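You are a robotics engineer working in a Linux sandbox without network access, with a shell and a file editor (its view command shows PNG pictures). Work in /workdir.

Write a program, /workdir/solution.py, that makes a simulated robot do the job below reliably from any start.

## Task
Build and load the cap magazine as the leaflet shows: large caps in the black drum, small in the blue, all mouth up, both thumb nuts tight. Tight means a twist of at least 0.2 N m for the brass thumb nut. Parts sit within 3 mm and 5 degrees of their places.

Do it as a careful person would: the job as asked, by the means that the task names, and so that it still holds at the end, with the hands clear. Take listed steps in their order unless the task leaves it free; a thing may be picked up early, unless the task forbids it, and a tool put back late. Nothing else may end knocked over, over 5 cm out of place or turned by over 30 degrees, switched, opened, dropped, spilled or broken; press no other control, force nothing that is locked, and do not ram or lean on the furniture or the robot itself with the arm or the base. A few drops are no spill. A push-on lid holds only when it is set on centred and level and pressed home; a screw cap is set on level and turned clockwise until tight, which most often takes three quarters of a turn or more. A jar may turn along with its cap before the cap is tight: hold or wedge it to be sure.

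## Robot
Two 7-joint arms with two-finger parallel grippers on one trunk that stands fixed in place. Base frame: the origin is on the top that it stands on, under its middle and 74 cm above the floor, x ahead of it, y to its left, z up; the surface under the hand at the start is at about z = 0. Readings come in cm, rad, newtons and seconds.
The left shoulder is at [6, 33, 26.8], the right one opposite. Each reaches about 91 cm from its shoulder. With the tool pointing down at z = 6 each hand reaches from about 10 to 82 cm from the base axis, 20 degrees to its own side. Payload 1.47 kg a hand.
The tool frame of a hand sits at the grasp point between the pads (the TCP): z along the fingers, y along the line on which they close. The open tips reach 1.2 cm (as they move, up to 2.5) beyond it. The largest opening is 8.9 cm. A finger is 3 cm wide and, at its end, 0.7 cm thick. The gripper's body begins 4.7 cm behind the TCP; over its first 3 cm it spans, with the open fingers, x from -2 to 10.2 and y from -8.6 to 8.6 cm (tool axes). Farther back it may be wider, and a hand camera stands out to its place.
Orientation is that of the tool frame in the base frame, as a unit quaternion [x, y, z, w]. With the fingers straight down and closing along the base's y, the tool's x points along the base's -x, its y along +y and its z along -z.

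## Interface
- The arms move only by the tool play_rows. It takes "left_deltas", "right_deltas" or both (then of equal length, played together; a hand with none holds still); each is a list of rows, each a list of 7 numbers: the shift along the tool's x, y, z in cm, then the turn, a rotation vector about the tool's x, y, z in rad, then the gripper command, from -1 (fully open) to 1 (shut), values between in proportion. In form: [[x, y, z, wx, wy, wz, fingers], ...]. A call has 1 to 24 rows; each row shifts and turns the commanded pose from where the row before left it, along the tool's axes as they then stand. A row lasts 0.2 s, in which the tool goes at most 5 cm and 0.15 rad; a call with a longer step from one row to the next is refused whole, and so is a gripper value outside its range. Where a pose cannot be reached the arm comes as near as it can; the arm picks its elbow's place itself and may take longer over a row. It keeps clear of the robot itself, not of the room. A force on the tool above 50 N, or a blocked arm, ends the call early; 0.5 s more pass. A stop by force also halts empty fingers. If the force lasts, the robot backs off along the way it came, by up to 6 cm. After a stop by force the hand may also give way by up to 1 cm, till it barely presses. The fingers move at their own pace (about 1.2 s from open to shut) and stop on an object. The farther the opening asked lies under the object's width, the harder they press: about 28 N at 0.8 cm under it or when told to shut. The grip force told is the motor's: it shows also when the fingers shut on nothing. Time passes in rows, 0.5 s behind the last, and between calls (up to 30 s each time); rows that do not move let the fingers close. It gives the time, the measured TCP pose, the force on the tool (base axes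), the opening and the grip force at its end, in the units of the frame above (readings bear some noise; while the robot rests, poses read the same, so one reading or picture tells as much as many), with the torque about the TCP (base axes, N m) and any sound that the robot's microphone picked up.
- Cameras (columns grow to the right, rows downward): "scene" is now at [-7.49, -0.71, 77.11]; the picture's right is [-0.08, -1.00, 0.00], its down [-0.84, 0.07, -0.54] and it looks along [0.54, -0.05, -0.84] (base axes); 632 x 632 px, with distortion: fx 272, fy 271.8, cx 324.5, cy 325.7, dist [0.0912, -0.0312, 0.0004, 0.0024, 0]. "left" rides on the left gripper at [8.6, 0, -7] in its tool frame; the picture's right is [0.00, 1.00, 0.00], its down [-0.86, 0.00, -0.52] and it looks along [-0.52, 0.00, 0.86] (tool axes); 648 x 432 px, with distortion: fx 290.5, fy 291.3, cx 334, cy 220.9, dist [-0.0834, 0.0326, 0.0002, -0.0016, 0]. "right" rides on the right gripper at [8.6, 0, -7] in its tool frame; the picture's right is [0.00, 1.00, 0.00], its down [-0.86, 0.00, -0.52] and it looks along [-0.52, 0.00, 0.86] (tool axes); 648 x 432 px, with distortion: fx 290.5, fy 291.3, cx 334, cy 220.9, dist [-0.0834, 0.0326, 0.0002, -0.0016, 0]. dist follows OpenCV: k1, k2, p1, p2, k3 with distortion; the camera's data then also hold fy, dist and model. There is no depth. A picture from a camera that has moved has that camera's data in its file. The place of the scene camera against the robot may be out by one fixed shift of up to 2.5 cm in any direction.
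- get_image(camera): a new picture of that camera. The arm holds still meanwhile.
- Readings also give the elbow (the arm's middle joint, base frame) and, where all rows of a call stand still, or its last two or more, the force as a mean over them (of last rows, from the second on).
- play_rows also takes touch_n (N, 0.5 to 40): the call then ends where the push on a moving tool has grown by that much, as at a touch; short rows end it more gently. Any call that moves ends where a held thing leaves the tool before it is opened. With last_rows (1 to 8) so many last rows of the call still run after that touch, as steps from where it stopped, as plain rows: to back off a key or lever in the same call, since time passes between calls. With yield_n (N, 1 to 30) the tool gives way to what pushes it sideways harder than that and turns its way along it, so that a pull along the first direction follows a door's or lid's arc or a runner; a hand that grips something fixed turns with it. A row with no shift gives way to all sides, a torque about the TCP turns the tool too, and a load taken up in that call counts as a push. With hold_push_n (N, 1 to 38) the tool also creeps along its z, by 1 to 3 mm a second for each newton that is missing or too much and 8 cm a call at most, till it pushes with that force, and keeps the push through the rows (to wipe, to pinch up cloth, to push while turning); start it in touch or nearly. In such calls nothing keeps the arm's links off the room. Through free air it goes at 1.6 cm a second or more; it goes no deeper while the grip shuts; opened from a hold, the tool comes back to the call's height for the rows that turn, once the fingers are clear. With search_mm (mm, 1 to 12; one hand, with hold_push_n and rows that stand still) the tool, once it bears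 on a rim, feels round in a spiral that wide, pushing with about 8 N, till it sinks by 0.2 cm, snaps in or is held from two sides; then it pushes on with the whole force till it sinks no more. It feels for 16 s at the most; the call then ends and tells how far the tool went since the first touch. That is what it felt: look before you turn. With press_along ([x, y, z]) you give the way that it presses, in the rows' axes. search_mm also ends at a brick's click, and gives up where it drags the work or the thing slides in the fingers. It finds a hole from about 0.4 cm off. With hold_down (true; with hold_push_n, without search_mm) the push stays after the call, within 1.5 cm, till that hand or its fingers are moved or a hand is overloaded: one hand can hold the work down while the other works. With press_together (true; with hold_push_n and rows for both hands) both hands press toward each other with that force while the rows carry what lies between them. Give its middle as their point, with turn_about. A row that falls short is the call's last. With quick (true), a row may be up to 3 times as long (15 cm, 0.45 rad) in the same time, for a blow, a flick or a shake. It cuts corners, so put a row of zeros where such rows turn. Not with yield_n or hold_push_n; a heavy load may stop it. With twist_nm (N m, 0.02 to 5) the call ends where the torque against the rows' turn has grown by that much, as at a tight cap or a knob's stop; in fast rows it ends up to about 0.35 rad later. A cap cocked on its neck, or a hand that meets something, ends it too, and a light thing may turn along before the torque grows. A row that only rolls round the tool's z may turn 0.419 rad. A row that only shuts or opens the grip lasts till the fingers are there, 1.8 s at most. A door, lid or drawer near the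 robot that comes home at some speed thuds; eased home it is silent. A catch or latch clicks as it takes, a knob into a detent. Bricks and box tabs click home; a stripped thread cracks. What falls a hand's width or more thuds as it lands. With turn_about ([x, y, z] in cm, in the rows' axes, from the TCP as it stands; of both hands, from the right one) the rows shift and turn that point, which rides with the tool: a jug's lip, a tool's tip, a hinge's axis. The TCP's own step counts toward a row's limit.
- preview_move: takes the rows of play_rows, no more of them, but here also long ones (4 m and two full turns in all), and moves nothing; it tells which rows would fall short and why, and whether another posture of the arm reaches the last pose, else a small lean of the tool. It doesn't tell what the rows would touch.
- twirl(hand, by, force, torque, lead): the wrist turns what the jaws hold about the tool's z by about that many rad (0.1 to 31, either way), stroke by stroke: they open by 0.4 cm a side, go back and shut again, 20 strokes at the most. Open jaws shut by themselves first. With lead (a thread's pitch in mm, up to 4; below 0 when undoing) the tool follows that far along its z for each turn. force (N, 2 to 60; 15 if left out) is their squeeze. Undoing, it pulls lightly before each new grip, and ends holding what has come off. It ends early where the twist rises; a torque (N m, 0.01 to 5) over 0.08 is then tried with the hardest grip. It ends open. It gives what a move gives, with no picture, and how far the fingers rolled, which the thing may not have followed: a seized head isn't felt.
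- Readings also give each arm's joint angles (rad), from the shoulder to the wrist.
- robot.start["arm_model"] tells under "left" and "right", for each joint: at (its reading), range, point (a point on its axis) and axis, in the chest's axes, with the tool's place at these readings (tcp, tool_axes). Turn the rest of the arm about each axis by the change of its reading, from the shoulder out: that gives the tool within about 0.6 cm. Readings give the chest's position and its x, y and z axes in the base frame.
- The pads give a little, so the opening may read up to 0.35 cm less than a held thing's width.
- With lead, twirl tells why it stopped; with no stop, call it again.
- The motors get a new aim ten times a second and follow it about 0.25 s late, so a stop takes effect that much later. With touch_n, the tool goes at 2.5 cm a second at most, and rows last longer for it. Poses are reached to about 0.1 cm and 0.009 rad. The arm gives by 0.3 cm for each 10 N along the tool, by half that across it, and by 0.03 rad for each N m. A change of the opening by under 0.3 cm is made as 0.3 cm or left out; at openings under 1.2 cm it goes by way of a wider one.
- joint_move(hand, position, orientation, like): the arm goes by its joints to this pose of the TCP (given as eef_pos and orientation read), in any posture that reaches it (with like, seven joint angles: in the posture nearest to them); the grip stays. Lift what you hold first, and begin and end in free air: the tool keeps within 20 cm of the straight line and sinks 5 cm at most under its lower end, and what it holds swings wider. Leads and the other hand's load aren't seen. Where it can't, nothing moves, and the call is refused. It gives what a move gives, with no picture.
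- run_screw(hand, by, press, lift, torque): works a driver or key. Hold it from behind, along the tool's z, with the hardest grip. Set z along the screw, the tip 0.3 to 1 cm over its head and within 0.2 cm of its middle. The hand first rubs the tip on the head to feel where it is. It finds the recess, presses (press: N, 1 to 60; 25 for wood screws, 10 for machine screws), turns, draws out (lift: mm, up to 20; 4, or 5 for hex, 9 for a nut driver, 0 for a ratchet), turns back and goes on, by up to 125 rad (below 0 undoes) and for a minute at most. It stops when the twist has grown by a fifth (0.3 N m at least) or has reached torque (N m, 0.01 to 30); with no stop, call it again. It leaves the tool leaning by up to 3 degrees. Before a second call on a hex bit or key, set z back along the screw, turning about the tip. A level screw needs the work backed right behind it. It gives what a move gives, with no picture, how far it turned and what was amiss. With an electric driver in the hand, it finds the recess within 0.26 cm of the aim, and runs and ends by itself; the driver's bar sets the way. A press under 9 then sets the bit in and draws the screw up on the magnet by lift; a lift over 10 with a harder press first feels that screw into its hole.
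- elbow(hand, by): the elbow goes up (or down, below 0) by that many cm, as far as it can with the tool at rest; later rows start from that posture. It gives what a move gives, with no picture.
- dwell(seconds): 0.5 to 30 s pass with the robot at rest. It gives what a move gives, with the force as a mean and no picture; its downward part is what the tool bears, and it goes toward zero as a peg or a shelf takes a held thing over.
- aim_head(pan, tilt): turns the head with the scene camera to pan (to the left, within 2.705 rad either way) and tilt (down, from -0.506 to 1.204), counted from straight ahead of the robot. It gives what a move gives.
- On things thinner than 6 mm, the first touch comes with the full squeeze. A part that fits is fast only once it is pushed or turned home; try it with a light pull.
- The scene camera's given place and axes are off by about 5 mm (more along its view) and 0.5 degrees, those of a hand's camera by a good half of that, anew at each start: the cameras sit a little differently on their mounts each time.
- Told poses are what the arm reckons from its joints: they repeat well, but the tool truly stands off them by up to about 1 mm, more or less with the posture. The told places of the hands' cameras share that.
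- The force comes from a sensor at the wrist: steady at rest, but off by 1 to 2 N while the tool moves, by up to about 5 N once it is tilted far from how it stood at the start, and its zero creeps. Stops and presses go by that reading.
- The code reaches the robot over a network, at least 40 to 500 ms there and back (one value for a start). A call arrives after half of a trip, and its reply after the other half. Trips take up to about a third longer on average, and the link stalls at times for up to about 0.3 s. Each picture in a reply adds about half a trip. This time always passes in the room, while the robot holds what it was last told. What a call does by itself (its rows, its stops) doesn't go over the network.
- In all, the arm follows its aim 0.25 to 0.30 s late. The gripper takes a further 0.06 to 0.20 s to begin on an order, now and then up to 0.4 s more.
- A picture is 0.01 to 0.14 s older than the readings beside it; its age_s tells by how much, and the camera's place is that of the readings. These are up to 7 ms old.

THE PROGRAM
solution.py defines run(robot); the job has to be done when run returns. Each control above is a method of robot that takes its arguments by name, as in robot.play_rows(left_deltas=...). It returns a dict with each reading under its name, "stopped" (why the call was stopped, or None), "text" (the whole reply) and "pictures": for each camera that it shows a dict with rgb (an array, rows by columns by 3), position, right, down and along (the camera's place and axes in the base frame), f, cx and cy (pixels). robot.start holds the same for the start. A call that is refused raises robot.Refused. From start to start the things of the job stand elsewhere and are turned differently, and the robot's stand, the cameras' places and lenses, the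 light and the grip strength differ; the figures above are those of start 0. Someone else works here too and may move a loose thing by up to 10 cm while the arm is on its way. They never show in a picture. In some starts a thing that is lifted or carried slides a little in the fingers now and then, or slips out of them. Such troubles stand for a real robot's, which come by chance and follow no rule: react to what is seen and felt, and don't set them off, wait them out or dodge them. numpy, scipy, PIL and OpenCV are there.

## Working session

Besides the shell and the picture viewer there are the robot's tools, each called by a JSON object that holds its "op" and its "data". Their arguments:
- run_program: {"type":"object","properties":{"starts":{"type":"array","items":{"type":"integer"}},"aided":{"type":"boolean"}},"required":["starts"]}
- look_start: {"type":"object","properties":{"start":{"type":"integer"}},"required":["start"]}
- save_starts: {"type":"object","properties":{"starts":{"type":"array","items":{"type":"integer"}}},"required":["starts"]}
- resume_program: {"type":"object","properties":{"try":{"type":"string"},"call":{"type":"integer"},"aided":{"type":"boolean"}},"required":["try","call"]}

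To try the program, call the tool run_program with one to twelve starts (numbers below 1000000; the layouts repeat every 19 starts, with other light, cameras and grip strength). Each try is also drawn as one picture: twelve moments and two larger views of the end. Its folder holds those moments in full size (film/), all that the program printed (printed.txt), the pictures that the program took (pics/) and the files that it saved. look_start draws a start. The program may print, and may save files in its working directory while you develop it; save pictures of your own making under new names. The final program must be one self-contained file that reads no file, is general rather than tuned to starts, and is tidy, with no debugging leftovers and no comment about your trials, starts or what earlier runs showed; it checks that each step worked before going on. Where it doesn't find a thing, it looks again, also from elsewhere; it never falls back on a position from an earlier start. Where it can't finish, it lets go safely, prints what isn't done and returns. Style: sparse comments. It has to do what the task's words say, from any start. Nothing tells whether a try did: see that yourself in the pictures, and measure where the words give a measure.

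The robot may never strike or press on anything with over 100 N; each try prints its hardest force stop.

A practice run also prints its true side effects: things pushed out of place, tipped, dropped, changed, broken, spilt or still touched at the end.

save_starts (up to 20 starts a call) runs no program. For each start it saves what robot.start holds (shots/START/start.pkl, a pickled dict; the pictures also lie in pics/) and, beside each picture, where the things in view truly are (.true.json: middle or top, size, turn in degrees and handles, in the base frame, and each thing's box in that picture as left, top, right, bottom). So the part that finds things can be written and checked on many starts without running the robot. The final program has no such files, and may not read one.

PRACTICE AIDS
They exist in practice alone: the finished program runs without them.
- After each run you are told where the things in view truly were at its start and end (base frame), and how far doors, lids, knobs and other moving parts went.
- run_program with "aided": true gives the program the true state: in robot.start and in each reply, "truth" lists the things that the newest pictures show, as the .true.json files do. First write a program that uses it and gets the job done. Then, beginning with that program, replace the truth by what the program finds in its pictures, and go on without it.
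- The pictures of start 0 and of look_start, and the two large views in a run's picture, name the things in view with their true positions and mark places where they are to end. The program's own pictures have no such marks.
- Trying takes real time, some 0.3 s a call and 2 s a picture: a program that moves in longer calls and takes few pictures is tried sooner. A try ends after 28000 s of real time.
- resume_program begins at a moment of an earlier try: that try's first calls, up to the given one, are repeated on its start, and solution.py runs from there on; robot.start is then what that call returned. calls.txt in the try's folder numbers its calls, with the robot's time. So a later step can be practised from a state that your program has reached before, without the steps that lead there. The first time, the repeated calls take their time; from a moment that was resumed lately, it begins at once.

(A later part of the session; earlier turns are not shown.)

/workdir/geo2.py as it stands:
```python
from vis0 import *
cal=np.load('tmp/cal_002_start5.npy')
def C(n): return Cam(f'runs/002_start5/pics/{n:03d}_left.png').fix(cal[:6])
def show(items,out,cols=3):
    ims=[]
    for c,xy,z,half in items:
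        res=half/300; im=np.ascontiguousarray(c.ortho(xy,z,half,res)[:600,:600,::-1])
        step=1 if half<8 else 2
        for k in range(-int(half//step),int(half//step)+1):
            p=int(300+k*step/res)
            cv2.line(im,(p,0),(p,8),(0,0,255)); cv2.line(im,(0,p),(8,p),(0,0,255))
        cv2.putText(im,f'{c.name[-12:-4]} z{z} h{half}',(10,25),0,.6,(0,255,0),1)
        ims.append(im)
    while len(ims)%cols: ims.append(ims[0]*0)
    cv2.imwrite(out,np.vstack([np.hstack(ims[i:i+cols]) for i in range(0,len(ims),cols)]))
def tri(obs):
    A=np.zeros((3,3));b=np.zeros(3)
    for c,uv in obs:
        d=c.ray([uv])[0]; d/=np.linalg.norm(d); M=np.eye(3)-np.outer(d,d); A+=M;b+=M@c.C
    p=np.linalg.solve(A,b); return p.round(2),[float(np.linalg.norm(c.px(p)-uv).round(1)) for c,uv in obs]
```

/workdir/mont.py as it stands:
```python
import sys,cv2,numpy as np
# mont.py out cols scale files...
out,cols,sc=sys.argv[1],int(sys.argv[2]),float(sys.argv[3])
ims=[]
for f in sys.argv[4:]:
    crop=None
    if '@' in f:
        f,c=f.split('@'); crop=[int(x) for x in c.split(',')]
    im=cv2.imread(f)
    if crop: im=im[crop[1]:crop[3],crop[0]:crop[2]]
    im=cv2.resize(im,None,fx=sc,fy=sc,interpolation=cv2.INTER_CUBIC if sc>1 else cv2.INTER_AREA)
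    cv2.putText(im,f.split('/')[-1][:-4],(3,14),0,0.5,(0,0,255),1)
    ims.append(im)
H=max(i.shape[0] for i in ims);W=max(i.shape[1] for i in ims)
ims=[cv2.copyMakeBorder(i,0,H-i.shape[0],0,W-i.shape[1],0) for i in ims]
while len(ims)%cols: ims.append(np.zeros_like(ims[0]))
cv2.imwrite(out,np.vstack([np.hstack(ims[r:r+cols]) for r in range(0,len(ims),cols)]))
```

```bash
mkdir -p /workdir/src && cd /workdir && cat > src/a_geometry.py <<'E'
"""Builds and loads the cap magazine: drums, caps, cover, thumb nuts. Lengths in cm, angles in rad."""
import itertools
from dataclasses import dataclass

import cv2
import numpy as np
from scipy.optimize import least_squares
from scipy.spatial.transform import Rotation

UP = np.array([0.0, 0.0, 1.0])


def unit(v):
    return v / (np.linalg.norm(v, axis=-1, keepdims=True) + 1e-12)


def dot(a, b):
    return (a * b).sum(-1)


def wrap(angle, period=2 * np.pi):
    return (angle + period / 2) % period - period / 2


def ramp(value, low, high):
    return np.clip((value - low) / (high - low), 0, 1)


def frame(at=(0, 0, 0), turn=(0, 0, 0)):
    """Poses (4 x 4) from places and rotation vectors."""
    at, turn = np.broadcast_arrays(np.asarray(at, float), np.asarray(turn, float))
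    pose = np.zeros(at.shape[:-1] + (4, 4))
    pose[..., :3, :3] = Rotation.from_rotvec(turn.reshape(-1, 3).copy()).as_matrix().reshape(at.shape + (3,))
    pose[..., :3, 3] = at
    pose[..., 3, 3] = 1
    return pose


def yawed(angle):
    return frame(turn=np.multiply.outer(angle, UP))


def pitched(angle):
    return frame(turn=np.multiply.outer(angle, (0, 1, 0)))


def raised(pose, height):
    return frame(np.multiply.outer(height, UP)) @ pose


def place_of(pose):
    return pose[..., :3, 3]


def turn_of(pose):
    return Rotation.from_matrix(pose[..., :3, :3]).as_rotvec()


def yaw_of(pose):
    return np.arctan2(-pose[..., 0, 1], pose[..., 1, 1])


def apart(a, b):
    """Distance over the table between two poses."""
    return np.linalg.norm((place_of(a) - place_of(b))[..., :2], axis=-1)


def carried(pose, points):
    return np.asarray(points, float) @ np.swapaxes(pose[..., :3, :3], -1, -2) + pose[..., None, :3, 3]


def box(xs, ys, zs):
    return np.array(list(itertools.product(xs, ys, zs)), float)


def lathe(*profile, at=(0, 0), sides=36):
    """Points of a round body from its (radius, height) pairs."""
    a = np.arange(sides) * 2 * np.pi / sides
    return np.vstack([np.c_[at[0] + r * np.cos(a), at[1] + r * np.sin(a), np.full(sides, z)] for r, z in profile])


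def slab(half_x, half_y, corner, *heights):
    """Points of a plate with round corners."""
    centres = itertools.product((corner - half_x, half_x - corner), (corner - half_y, half_y - corner))
    return np.vstack([lathe(*[(corner, z) for z in heights], at=at) for at in centres])

E
cat > src/b_parts.py <<'E'

# The things of the job. Each has its origin in the middle of its foot.

@dataclass(frozen=True, eq=False)
class Kind:
    name: str
    tint: str
    body: np.ndarray        # the convex piece that shows in that tint
    edges: tuple            # convex outlines for a fine fit
    solids: tuple           # prisms to keep clear of: half x, half y, corner radius, top
    count: int = 1
    period: float = 0.0     # turn after which it looks the same, 0 if round
    width: float = 0.0      # where it is gripped
    floor: float = 0.0      # height of the finger tips over its foot

    @property
    def height(self):
        return max(solid[3] for solid in self.solids)

    @property
    def radius(self):
        return np.linalg.norm(self.body[:, :2], axis=1).max()


BASE_TOP, DISC_TOP, POST_TOP, STUD_TOP = 1.4, 1.4, 4.1, 5.6
POST_OFFSET, POCKET_RING = 5.6, 3.6
POCKETS = yawed(np.radians([90, 30, 150, -30, -150, -90])) @ frame((POCKET_RING, 0, 0))
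SCREWS = box((-5.2, 5.2), (-11.6, 11.6), (BASE_TOP,))
LABELS = box((-5.6, 5.6), (-POST_OFFSET, POST_OFFSET), (BASE_TOP,))


def cap(name, radius, height, floor):
    dome = [(radius * np.sin(a), radius * (1 - np.cos(a))) for a in (0.4, 0.8, 1.2, np.pi / 2)]
    body = lathe(*dome, (radius, height))
    return Kind(name, "copper", body, (body, lathe((0.78 * radius, height))), ((0, 0, radius, height),),
                count=6, width=2 * radius, floor=floor)


def drum(name, tint, pocket):
    body = lathe((4.9, 0), (4.9, DISC_TOP), sides=60)
    pockets = [lathe((pocket, DISC_TOP), at=at[:2]) for at in place_of(POCKETS)]
    return Kind(name, tint, body, (body, *pockets), ((0, 0, 4.9, DISC_TOP), (0, 0, 1.3, 2.6)),
                period=np.pi / 3, width=2.6, floor=1.5)


LARGE_CAP = cap("large cap", 0.8, 2.0, 0.6)
SMALL_CAP = cap("small cap", 0.65, 1.6, 0.5)
BLACK_DRUM = drum("black drum", "dark", 0.9)
BLUE_DRUM = drum("blue drum", "blue", 0.75)
KNOB = lathe((0.6, 0.5), (1.2, 1.5), (1.2, 3.1))
PANE = (slab(5.2, 11, 4, 0.4), *[lathe((1.05, 0.4), at=(0, y)) for y in (-9.15, 9.15)])
COVER = Kind("cover", "dark", KNOB, (*PANE, KNOB), ((1.2, 7, 4, 0.5), (0, 0, 1.2, 3.1)),
             period=np.pi, width=2.4, floor=1.2)
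NUT_BODY = lathe((0.8, 0), (1.35, 0.8), (1.35, 1.8))
NUT = Kind("thumb nut", "brass", NUT_BODY, (NUT_BODY, lathe((0.43, 1.8))), ((0, 0, 1.35, 1.8),),
           count=2, width=2.7, floor=0.6)
HOLDER = Kind("cap holder", "white", slab(3.8, 5.8, 0.8, 0, 1.5), (), ((3, 5, 0.8, 1.6),), count=2, period=np.pi)
BASE = Kind("base", "copper", slab(6.4, 12.8, 1.2, 0, BASE_TOP), (), ((5.2, 11.6, 1.2, 1.6),), period=np.pi)
SCREW = lathe((0.55, 0), (0.35, 0.15))
LEAFLET_DEPTH, LEAFLET_TOP = 19.3, 26.5
LEAFLET = np.vstack([box((x * LEAFLET_DEPTH / 2,), np.linspace(-21, 21, 8), ((1 - abs(1 - x)) * LEAFLET_TOP,))
                     for x in np.linspace(0, 2, 13)])
CAPS = (LARGE_CAP, SMALL_CAP)
LOOSE = (BLACK_DRUM, BLUE_DRUM, COVER, HOLDER, NUT, *CAPS)


@dataclass(eq=False)
class Thing:
    kind: Kind
    pose: np.ndarray
    quality: float = 1.0

E
cat > tmp/shape.py <<'E'
import sys; sys.path.insert(0,'/workdir')
from geo2 import *
import glob
fs=sorted(glob.glob('runs/002_start5/pics/*left.png')); print([f[-12:-9] for f in fs])
E
python tmp/shape.py; python mont.py tmp/a.png 5 0.6 runs/002_start5/pics/0*left.png
```

```text
['000', '003', '006', '008', '010', '012', '015', '017', '020', '023', '025', '027', '030', '032', '034', '037', '039']
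```

View /workdir/tmp/a.png

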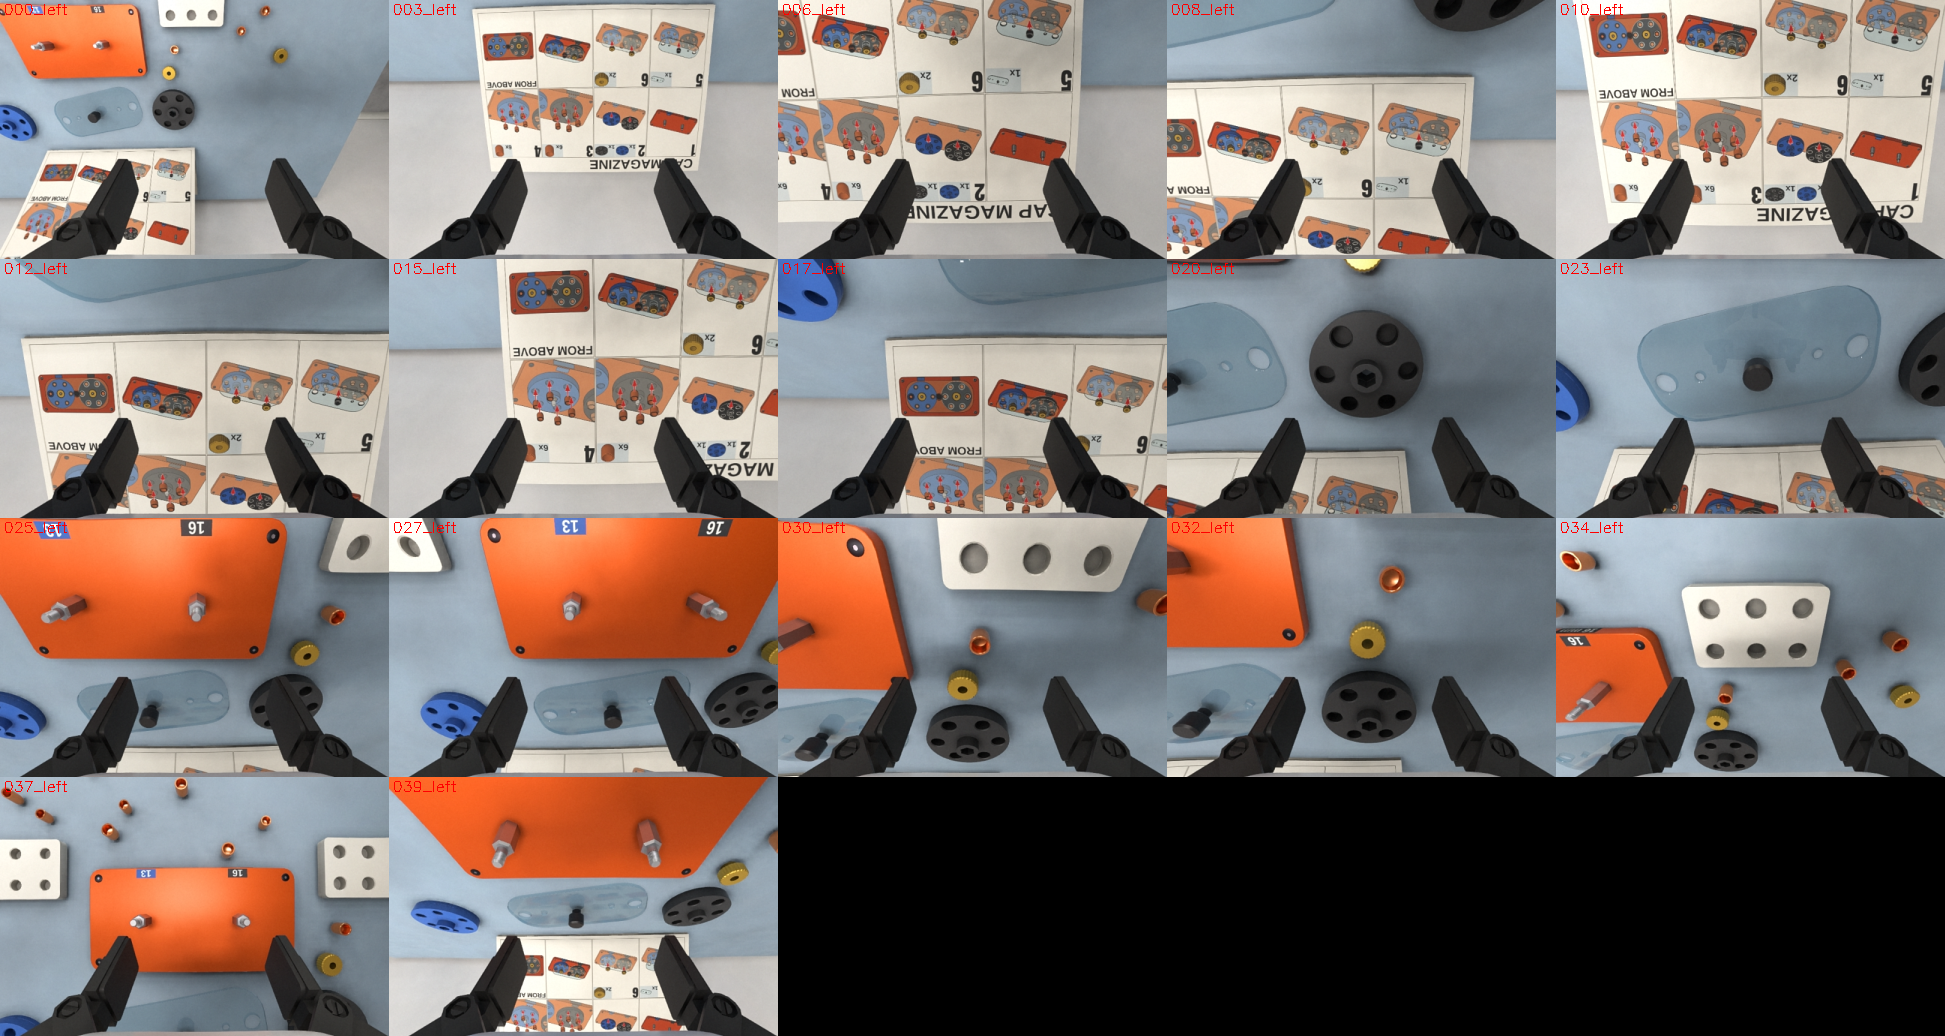

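```bash
cd /workdir && cat > src/c_vision.py <<'E'

# Seeing.

def slides(reach, turn=0.0):
    """Ways in which a fit may shift and turn a thing that rests on a level surface."""
    ways = [(reach, 0, 0, 0, 0, 0), (0, reach, 0, 0, 0, 0)]
    return np.array(ways + [(0, 0, 0, 0, 0, turn)] * (turn > 0), float)


class View:
    """A picture, freed of its distortion, with the pose of its camera."""

    def __init__(self, picture, mount=np.eye(4)):
        self.focus = np.array([picture["f"], picture["fy"]], float)
        self.centre = np.array([picture["cx"], picture["cy"]], float)
        lens = np.diag([*self.focus, 1.0])
        lens[:2, 2] = self.centre
        self.size = picture["rgb"].shape[:2]
        maps = cv2.initUndistortRectifyMap(lens, np.array(picture["dist"], float), None, lens,
                                           self.size[::-1], cv2.CV_32FC1)
        rgb = cv2.remap(picture["rgb"], *maps, cv2.INTER_CUBIC, borderMode=cv2.BORDER_REPLICATE)
        self.colour = np.log(cv2.GaussianBlur(rgb.astype(np.float32), (0, 0), 0.6) + 8)
        axes = np.array([picture["right"], picture["down"], picture["along"]], float).T
        self.told = frame(picture["position"], Rotation.from_matrix(axes).as_rotvec())
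        self.eye = self.told @ mount
        self.open = np.zeros(self.size, np.float32)
        self.open[2:-2, 2:-2] = 1
        self.tints = {}

    def project(self, points):
        local = (points - place_of(self.eye)) @ self.eye[:3, :3]
        return local[..., :2] / np.maximum(local[..., 2:], 0.5) * self.focus + self.centre

    def ground(self, pixels, height=0.0):
        """Where the rays through these pixels meet a level plane."""
        flat = (np.asarray(pixels, float) - self.centre) / self.focus
        rays = np.concatenate([flat, np.ones_like(flat[..., :1])], -1) @ self.eye[:3, :3].T
        return place_of(self.eye) + rays * (height - self.eye[2, 3]) / np.minimum(rays[..., 2:], -1e-3)

    def scale(self, point):
        """Pixels to the centimetre at a point."""
        return self.focus[0] / max(1.0, dot(point - place_of(self.eye), self.eye[:3, 2]))

    def sample(self, image, pixels):
        pixels = np.clip(pixels, -9, 9999).astype(np.float32)
        flat = pixels.reshape(-1, pixels.shape[-2], 2)
        return cv2.remap(image, flat, None, cv2.INTER_LINEAR).reshape(pixels.shape[:-1] + image.shape[2:])

    def shadow(self, cloud, grow=0):
        """The pixels that a convex cloud of points covers."""
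        mask = np.zeros(self.size, np.uint8)
        cloud = cloud[(cloud - place_of(self.eye)) @ self.eye[:3, 2] > 0.5]
        if len(cloud) > 2:
            hull = cv2.convexHull(self.project(cloud).round().astype(np.int32))
            cv2.fillConvexPoly(mask, hull, 1)
            if grow:
                cv2.polylines(mask, [hull], True, 1, 2 * grow)
        return mask > 0

    def hide(self, clouds, grow=2):
        for cloud in clouds:
            self.open[self.shadow(cloud, grow)] = 0

    def grade(self):
        """Rates each pixel for each tint, with the table's colour as the reference."""
        warmth = self.colour[..., 0] - self.colour[..., 2]
        grid = np.mgrid[0:self.size[0]:4, 0:self.size[1]:4]
        spots = self.ground(np.stack(grid[::-1], -1))
        near = (spots[..., 0] > -5) & (spots[..., 0] < 85) & (abs(spots[..., 1]) < 50) & (self.open[::4, ::4] > 0)
        plain = (warmth[::4, ::4] < 0.05) & (self.colour[::4, ::4, 0] > np.log(65))
        chosen = near & plain if (near & plain).sum() > 200 else np.ones_like(near)
        bluer = chosen & (warmth[::4, ::4] <= np.percentile(warmth[::4, ::4][chosen], 70))
        red, green, blue = np.moveaxis(self.colour - np.median(self.colour[::4, ::4][bluer], axis=0), -1, 0)
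        warm = red - blue
        metal = ramp(warm, 0.2, 0.6)
        yellow = ramp(green - blue - 0.6 * warm, -0.03, 0.03)
        self.tints = {
            "metal": metal,
            "copper": metal * (1 - yellow),
            "brass": metal * yellow,
            "blue": ramp(-warm, 0.2, 0.5),
            "dark": ramp(-blue, 0.3, 0.7) * (1 - ramp(warm, 0.3, 0.45)),
            "white": ramp(red + warm, 0.2, 0.5) * (1 - ramp(warm, 0.35, 0.5)),
            "table": (1 - ramp(abs(warm), 0.08, 0.2)) * (1 - ramp(abs(green), 0.5, 0.8)),
        }

    def contour(self, pose, outlines):
        """Points along the outlines as this view sees them, and their outward normals in the picture."""
        points, normals = [], []
        for cloud in outlines:
            pixels = self.project(carried(pose, cloud))
            ring = cv2.convexHull(pixels.astype(np.float32), returnPoints=False)[:, 0]
            ring = np.append(ring, ring[0])
            sides = np.diff(pixels[ring], axis=0)
            run = np.r_[0, np.cumsum(np.linalg.norm(sides, axis=1) + 1e-9)]
            at = np.linspace(0, run[-1], int(np.clip(4 * np.sqrt(run[-1]), 20, 120)), endpoint=False)
            points.append(np.stack([np.interp(at, run, axis) for axis in cloud[ring].T], -1))
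            normals.append(unit(sides[np.searchsorted(run, at, "right") - 1])[:, ::-1] * (1, -1))
        return np.vstack(points), np.vstack(normals)

    def rate(self, poses, points, normals, image, gap):
        """How well poses put a contour on edges (0 to 1), and how much of it is in sight."""
        pixels = self.project(carried(poses, points))
        inner, outer = pixels - gap * normals, pixels + gap * normals
        seen = self.sample(self.open, inner) * self.sample(self.open, outer)
        step = self.sample(image, inner) - self.sample(image, outer)
        if image.ndim == 3:
            step = np.linalg.norm(step, axis=-1)
            step = step / (step + 0.15)
        return (step * seen).sum(-1) / (seen.sum(-1) + 0.03 * len(points)), seen.mean(-1)

    def fit(self, pose, outlines, ways, image=None, gap=1.0):
        """Moves a shape along the ways given (base axes, about its middle) till it lies on the edges."""
        image = self.colour if image is None else image
        grid = np.array(list(itertools.product((0, -0.5, 0.5, -1, 1), repeat=len(ways))))
        middle = outlines[0].mean(0)
        size = np.linalg.norm(outlines[0] - middle, axis=1).max()
        while True:
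            pivot = carried(pose, [middle])[0]
            stride = 0.5 * self.scale(pivot) * (np.linalg.norm(ways[:, :3], axis=1)
                                                + size * np.linalg.norm(ways[:, 3:], axis=1)).max()
            steps = grid @ ways
            poses = frame(pivot + steps[:, :3], steps[:, 3:]) @ frame(-pivot) @ pose
            scores, seen = self.rate(poses, *self.contour(pose, outlines), image, max(gap, 0.7 * stride))
            best = scores.argmax()
            pose, ways = poses[best], ways * 0.5
            if stride < 0.3:
                return pose, float(scores[best]), float(seen[best])

    def blobs(self, mask):
        """The outlines of a mask's patches, largest first."""
        found, _ = cv2.findContours((mask * self.open > 0.5).astype(np.uint8), cv2.RETR_EXTERNAL,
                                    cv2.CHAIN_APPROX_NONE)
        return sorted((c[:, 0] for c in found if len(c) > 8), key=cv2.contourArea, reverse=True)

    def footprint(self, blob, height):
        """Pose (long side along y) and side lengths of the rectangle around a patch."""
        corners = cv2.boxPoints(cv2.minAreaRect(self.ground(blob, height)[:, :2].astype(np.float32)))
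        short, long = sorted((corners[1] - corners[0], corners[2] - corners[1]), key=np.linalg.norm)
        pose = frame((*corners.mean(0), 0), np.arctan2(-long[0], long[1]) * UP)
        return pose, np.linalg.norm(short), np.linalg.norm(long)

E
cat > off.py <<'E'
# offline helpers
import sys, glob, json, pickle, numpy as np, cv2, time
def load(*names):
    g={}
    for f in sorted(glob.glob('/workdir/src/[a-y]_*.py')):
        exec(compile(open(f).read(),f,'exec'),g)
    return g
globals().update({k:v for k,v in load().items() if not k.startswith('__')})
def pic(f):
    d=json.load(open(f[:-4]+'.json')); d['rgb']=cv2.imread(f)[:,:,::-1].copy(); return d
def truth(f): return json.load(open(f[:-4]+'.true.json'))['things']
def image(v): return np.clip(np.exp(v.colour)-8,0,255).astype(np.uint8)[:,:,::-1].copy()
def crop(v,items,half=None,size=300,gain=1.0,text=''):
    """items: list of (pose,outlines,colour)"""
    uv=v.project(np.vstack([carried(items[0][0],o) for o in items[0][1]])); c=(uv.min(0)+uv.max(0))/2
    half=half or np.ptp(uv,axis=0).max()*.65+4; s=size/2/half
    M=np.array([[s,0,size/2-s*c[0]],[0,s,size/2-s*c[1]]])
    im=image(v).astype(np.float32); im*=(.7+.3*v.open)[...,None]
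    im=cv2.warpAffine(np.clip(255*(im/255)**(1/gain),0,255).astype(np.uint8),M,(size,size),flags=cv2.INTER_CUBIC)
    for T,outs,col in items:
        p,n=v.contour(T,outs)
        for q in (v.project(carried(T,p))-c)*s+size/2:
            if abs(q).max()<5000: cv2.circle(im,tuple(int(x) for x in (q*8).round()),8,col,-1,cv2.LINE_AA,3)
    for i,t in enumerate(text.split('\n')): cv2.putText(im,t,(3,13+14*i),0,.42,(255,255,255),3); cv2.putText(im,t,(3,13+14*i),0,.42,(0,0,0),1)
    return im
def sheet(ims,cols,out='/workdir/tmp/a.png'):
    ims=list(ims); H=max(i.shape[0] for i in ims);W=max(i.shape[1] for i in ims)
    ims=[cv2.copyMakeBorder(i,0,H-i.shape[0],0,W-i.shape[1],0) for i in ims]
    while len(ims)%cols: ims.append(ims[0]*0)
    cv2.imwrite(out,np.vstack([np.hstack(ims[i:i+cols]) for i in range(0,len(ims),cols)]))
np.set_printoptions(precision=2,suppress=True,linewidth=170)
E
cat > tmp/shape.py <<'E'
import sys; sys.path.insert(0,'/workdir')
from off import *
cal=np.load('tmp/cal_002_start5.npy'); print(cal)
tr={}
for f in glob.glob('shots/5/pics/*.png')+glob.glob('shots/24/pics/*.png'):
    for t in truth(f): tr[tuple(t['centre'])]=t
K={'large weld cap':LARGE_CAP,'small weld cap':SMALL_CAP,'brass thumb nut':NUT,'black drum':BLACK_DRUM,'blue drum':BLUE_DRUM,'clear cover':COVER}
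ims=[]
for n in (20,23,25,30,32,34,37,39):
    v=View(pic(f'runs/002_start5/pics/{n:03d}_left.png'),frame(cal[:3],cal[3:6]))
    for t in tr.values():
        if t['name'] not in K: continue
        k=K[t['name']]; T=frame((*t['centre'][:2],0),np.radians(t['yaw']-90)*UP)
        u=v.project(place_of(T))
        if not(30<u[0]<620 and 20<u[1]<380) or v.scale(place_of(T))<13: continue
        T2,s,seen=v.fit(T,k.edges,slides(.3,.05 if k.period else 0))
        ims.append(crop(v,[(T2,k.edges,(0,255,0))],gain=1.3,size=320,text=f"{n} {k.name} {s:.2f}\n{place_of(T2)[:2]-place_of(T)[:2]} {np.degrees(yaw_of(T2)-yaw_of(T)):.1f}"))
    if n in(25,37):
        T=frame((*cal[6:8],0),cal[9]*UP); ims.append(crop(v,[(T,[BASE.body],(0,255,0))],size=320))
sheet(ims,6)
E
python tmp/shape.py
```

```text
[ 0.02  0.33 -0.06 -0.    0.    0.   34.97 -2.89  1.41 -0.    5.19 11.6 ]
```

View /workdir/tmp/a.png

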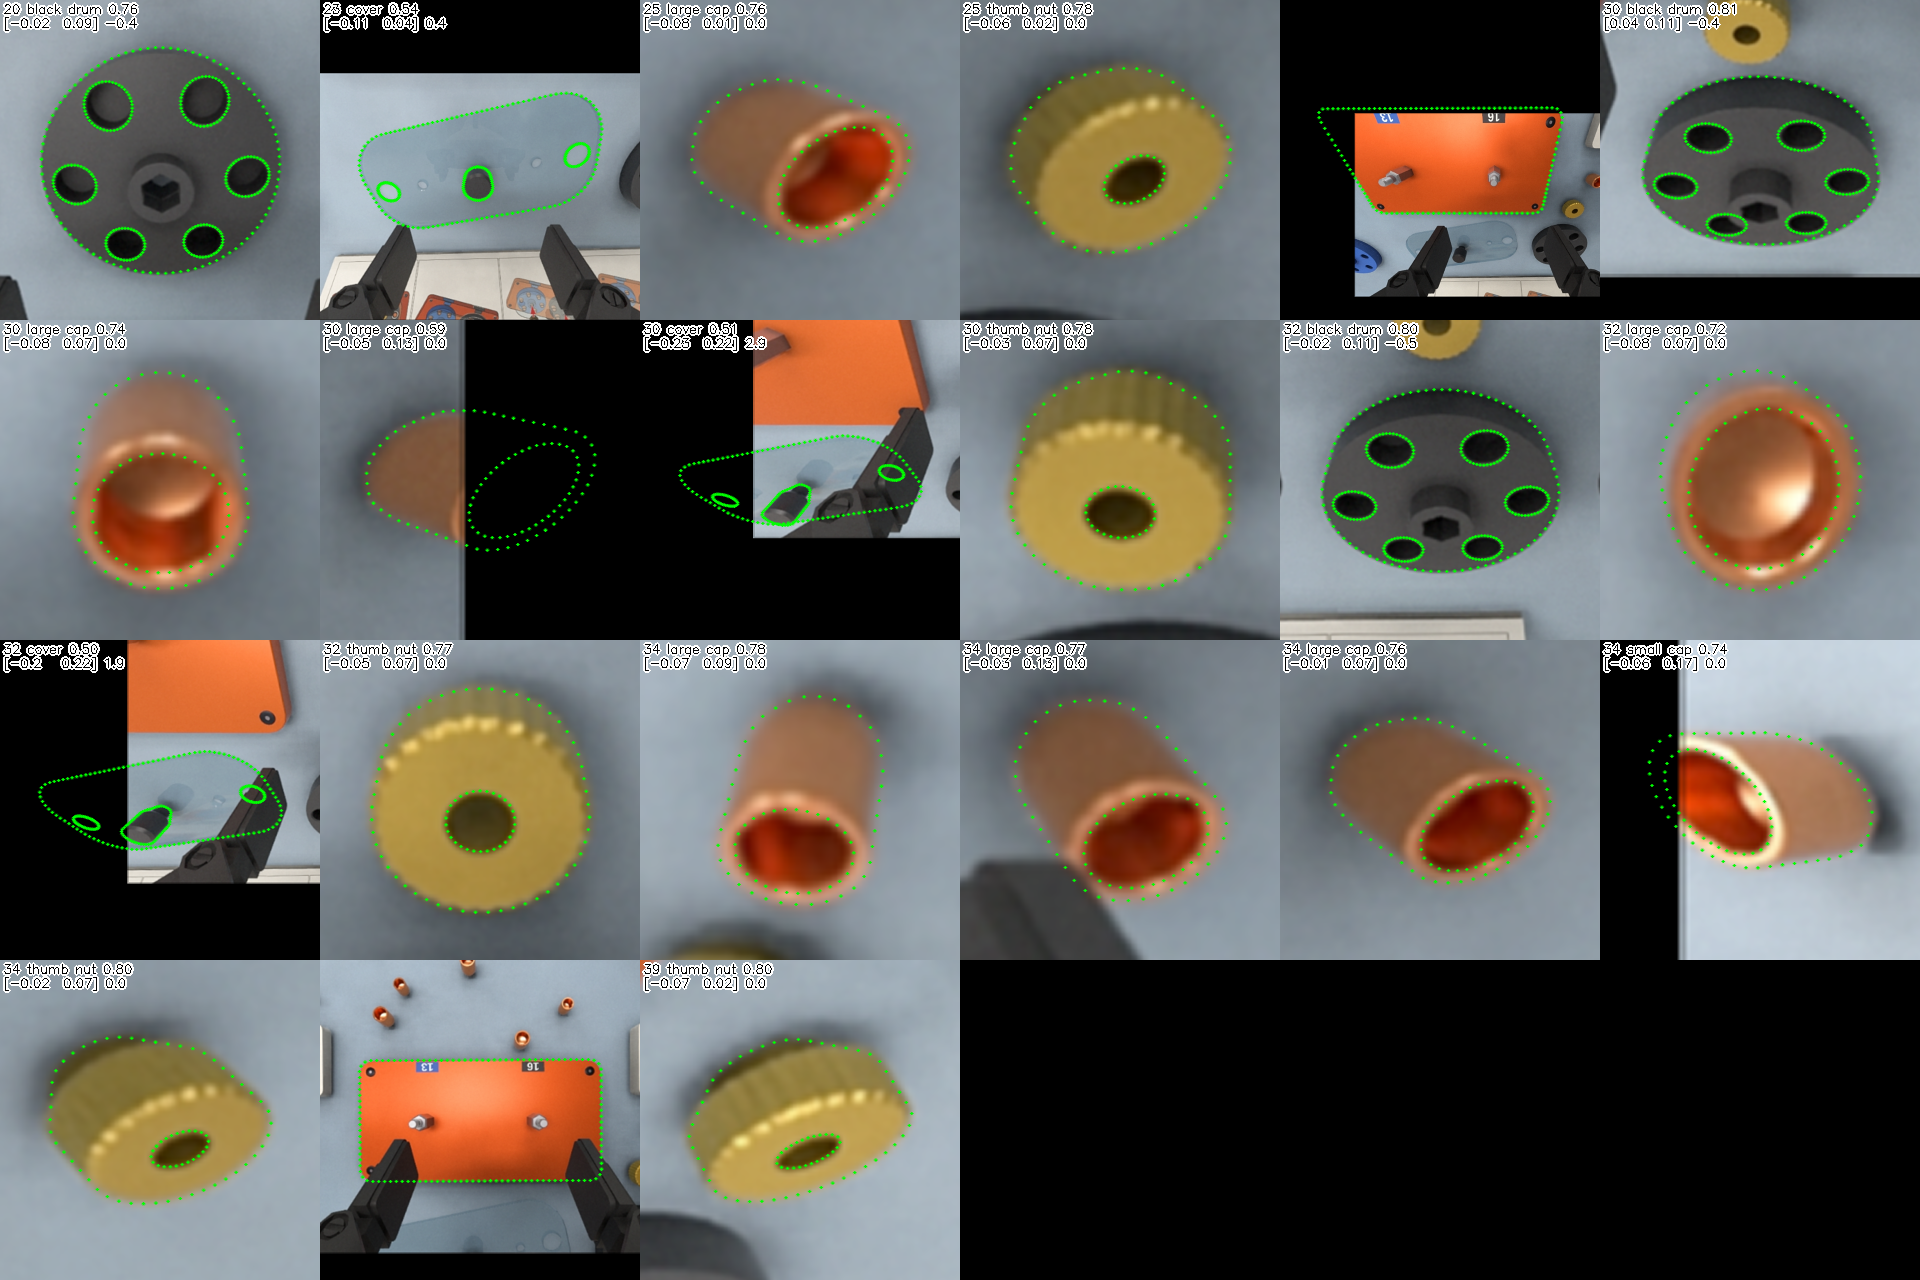

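```bash
cd /workdir && ls runs/005_start5/pics/*.png | sed 's#.*/##' | tr '\n' ' '; python mont.py tmp/a.png 3 1 $(ls runs/005_start5/pics/*.png | tail -n 9)
```

```text
000_left.png 000_right.png 000_scene.png 100_right.png 102_right.png 104_right.png 106_right.png 110_left.png 112_left.png 
```

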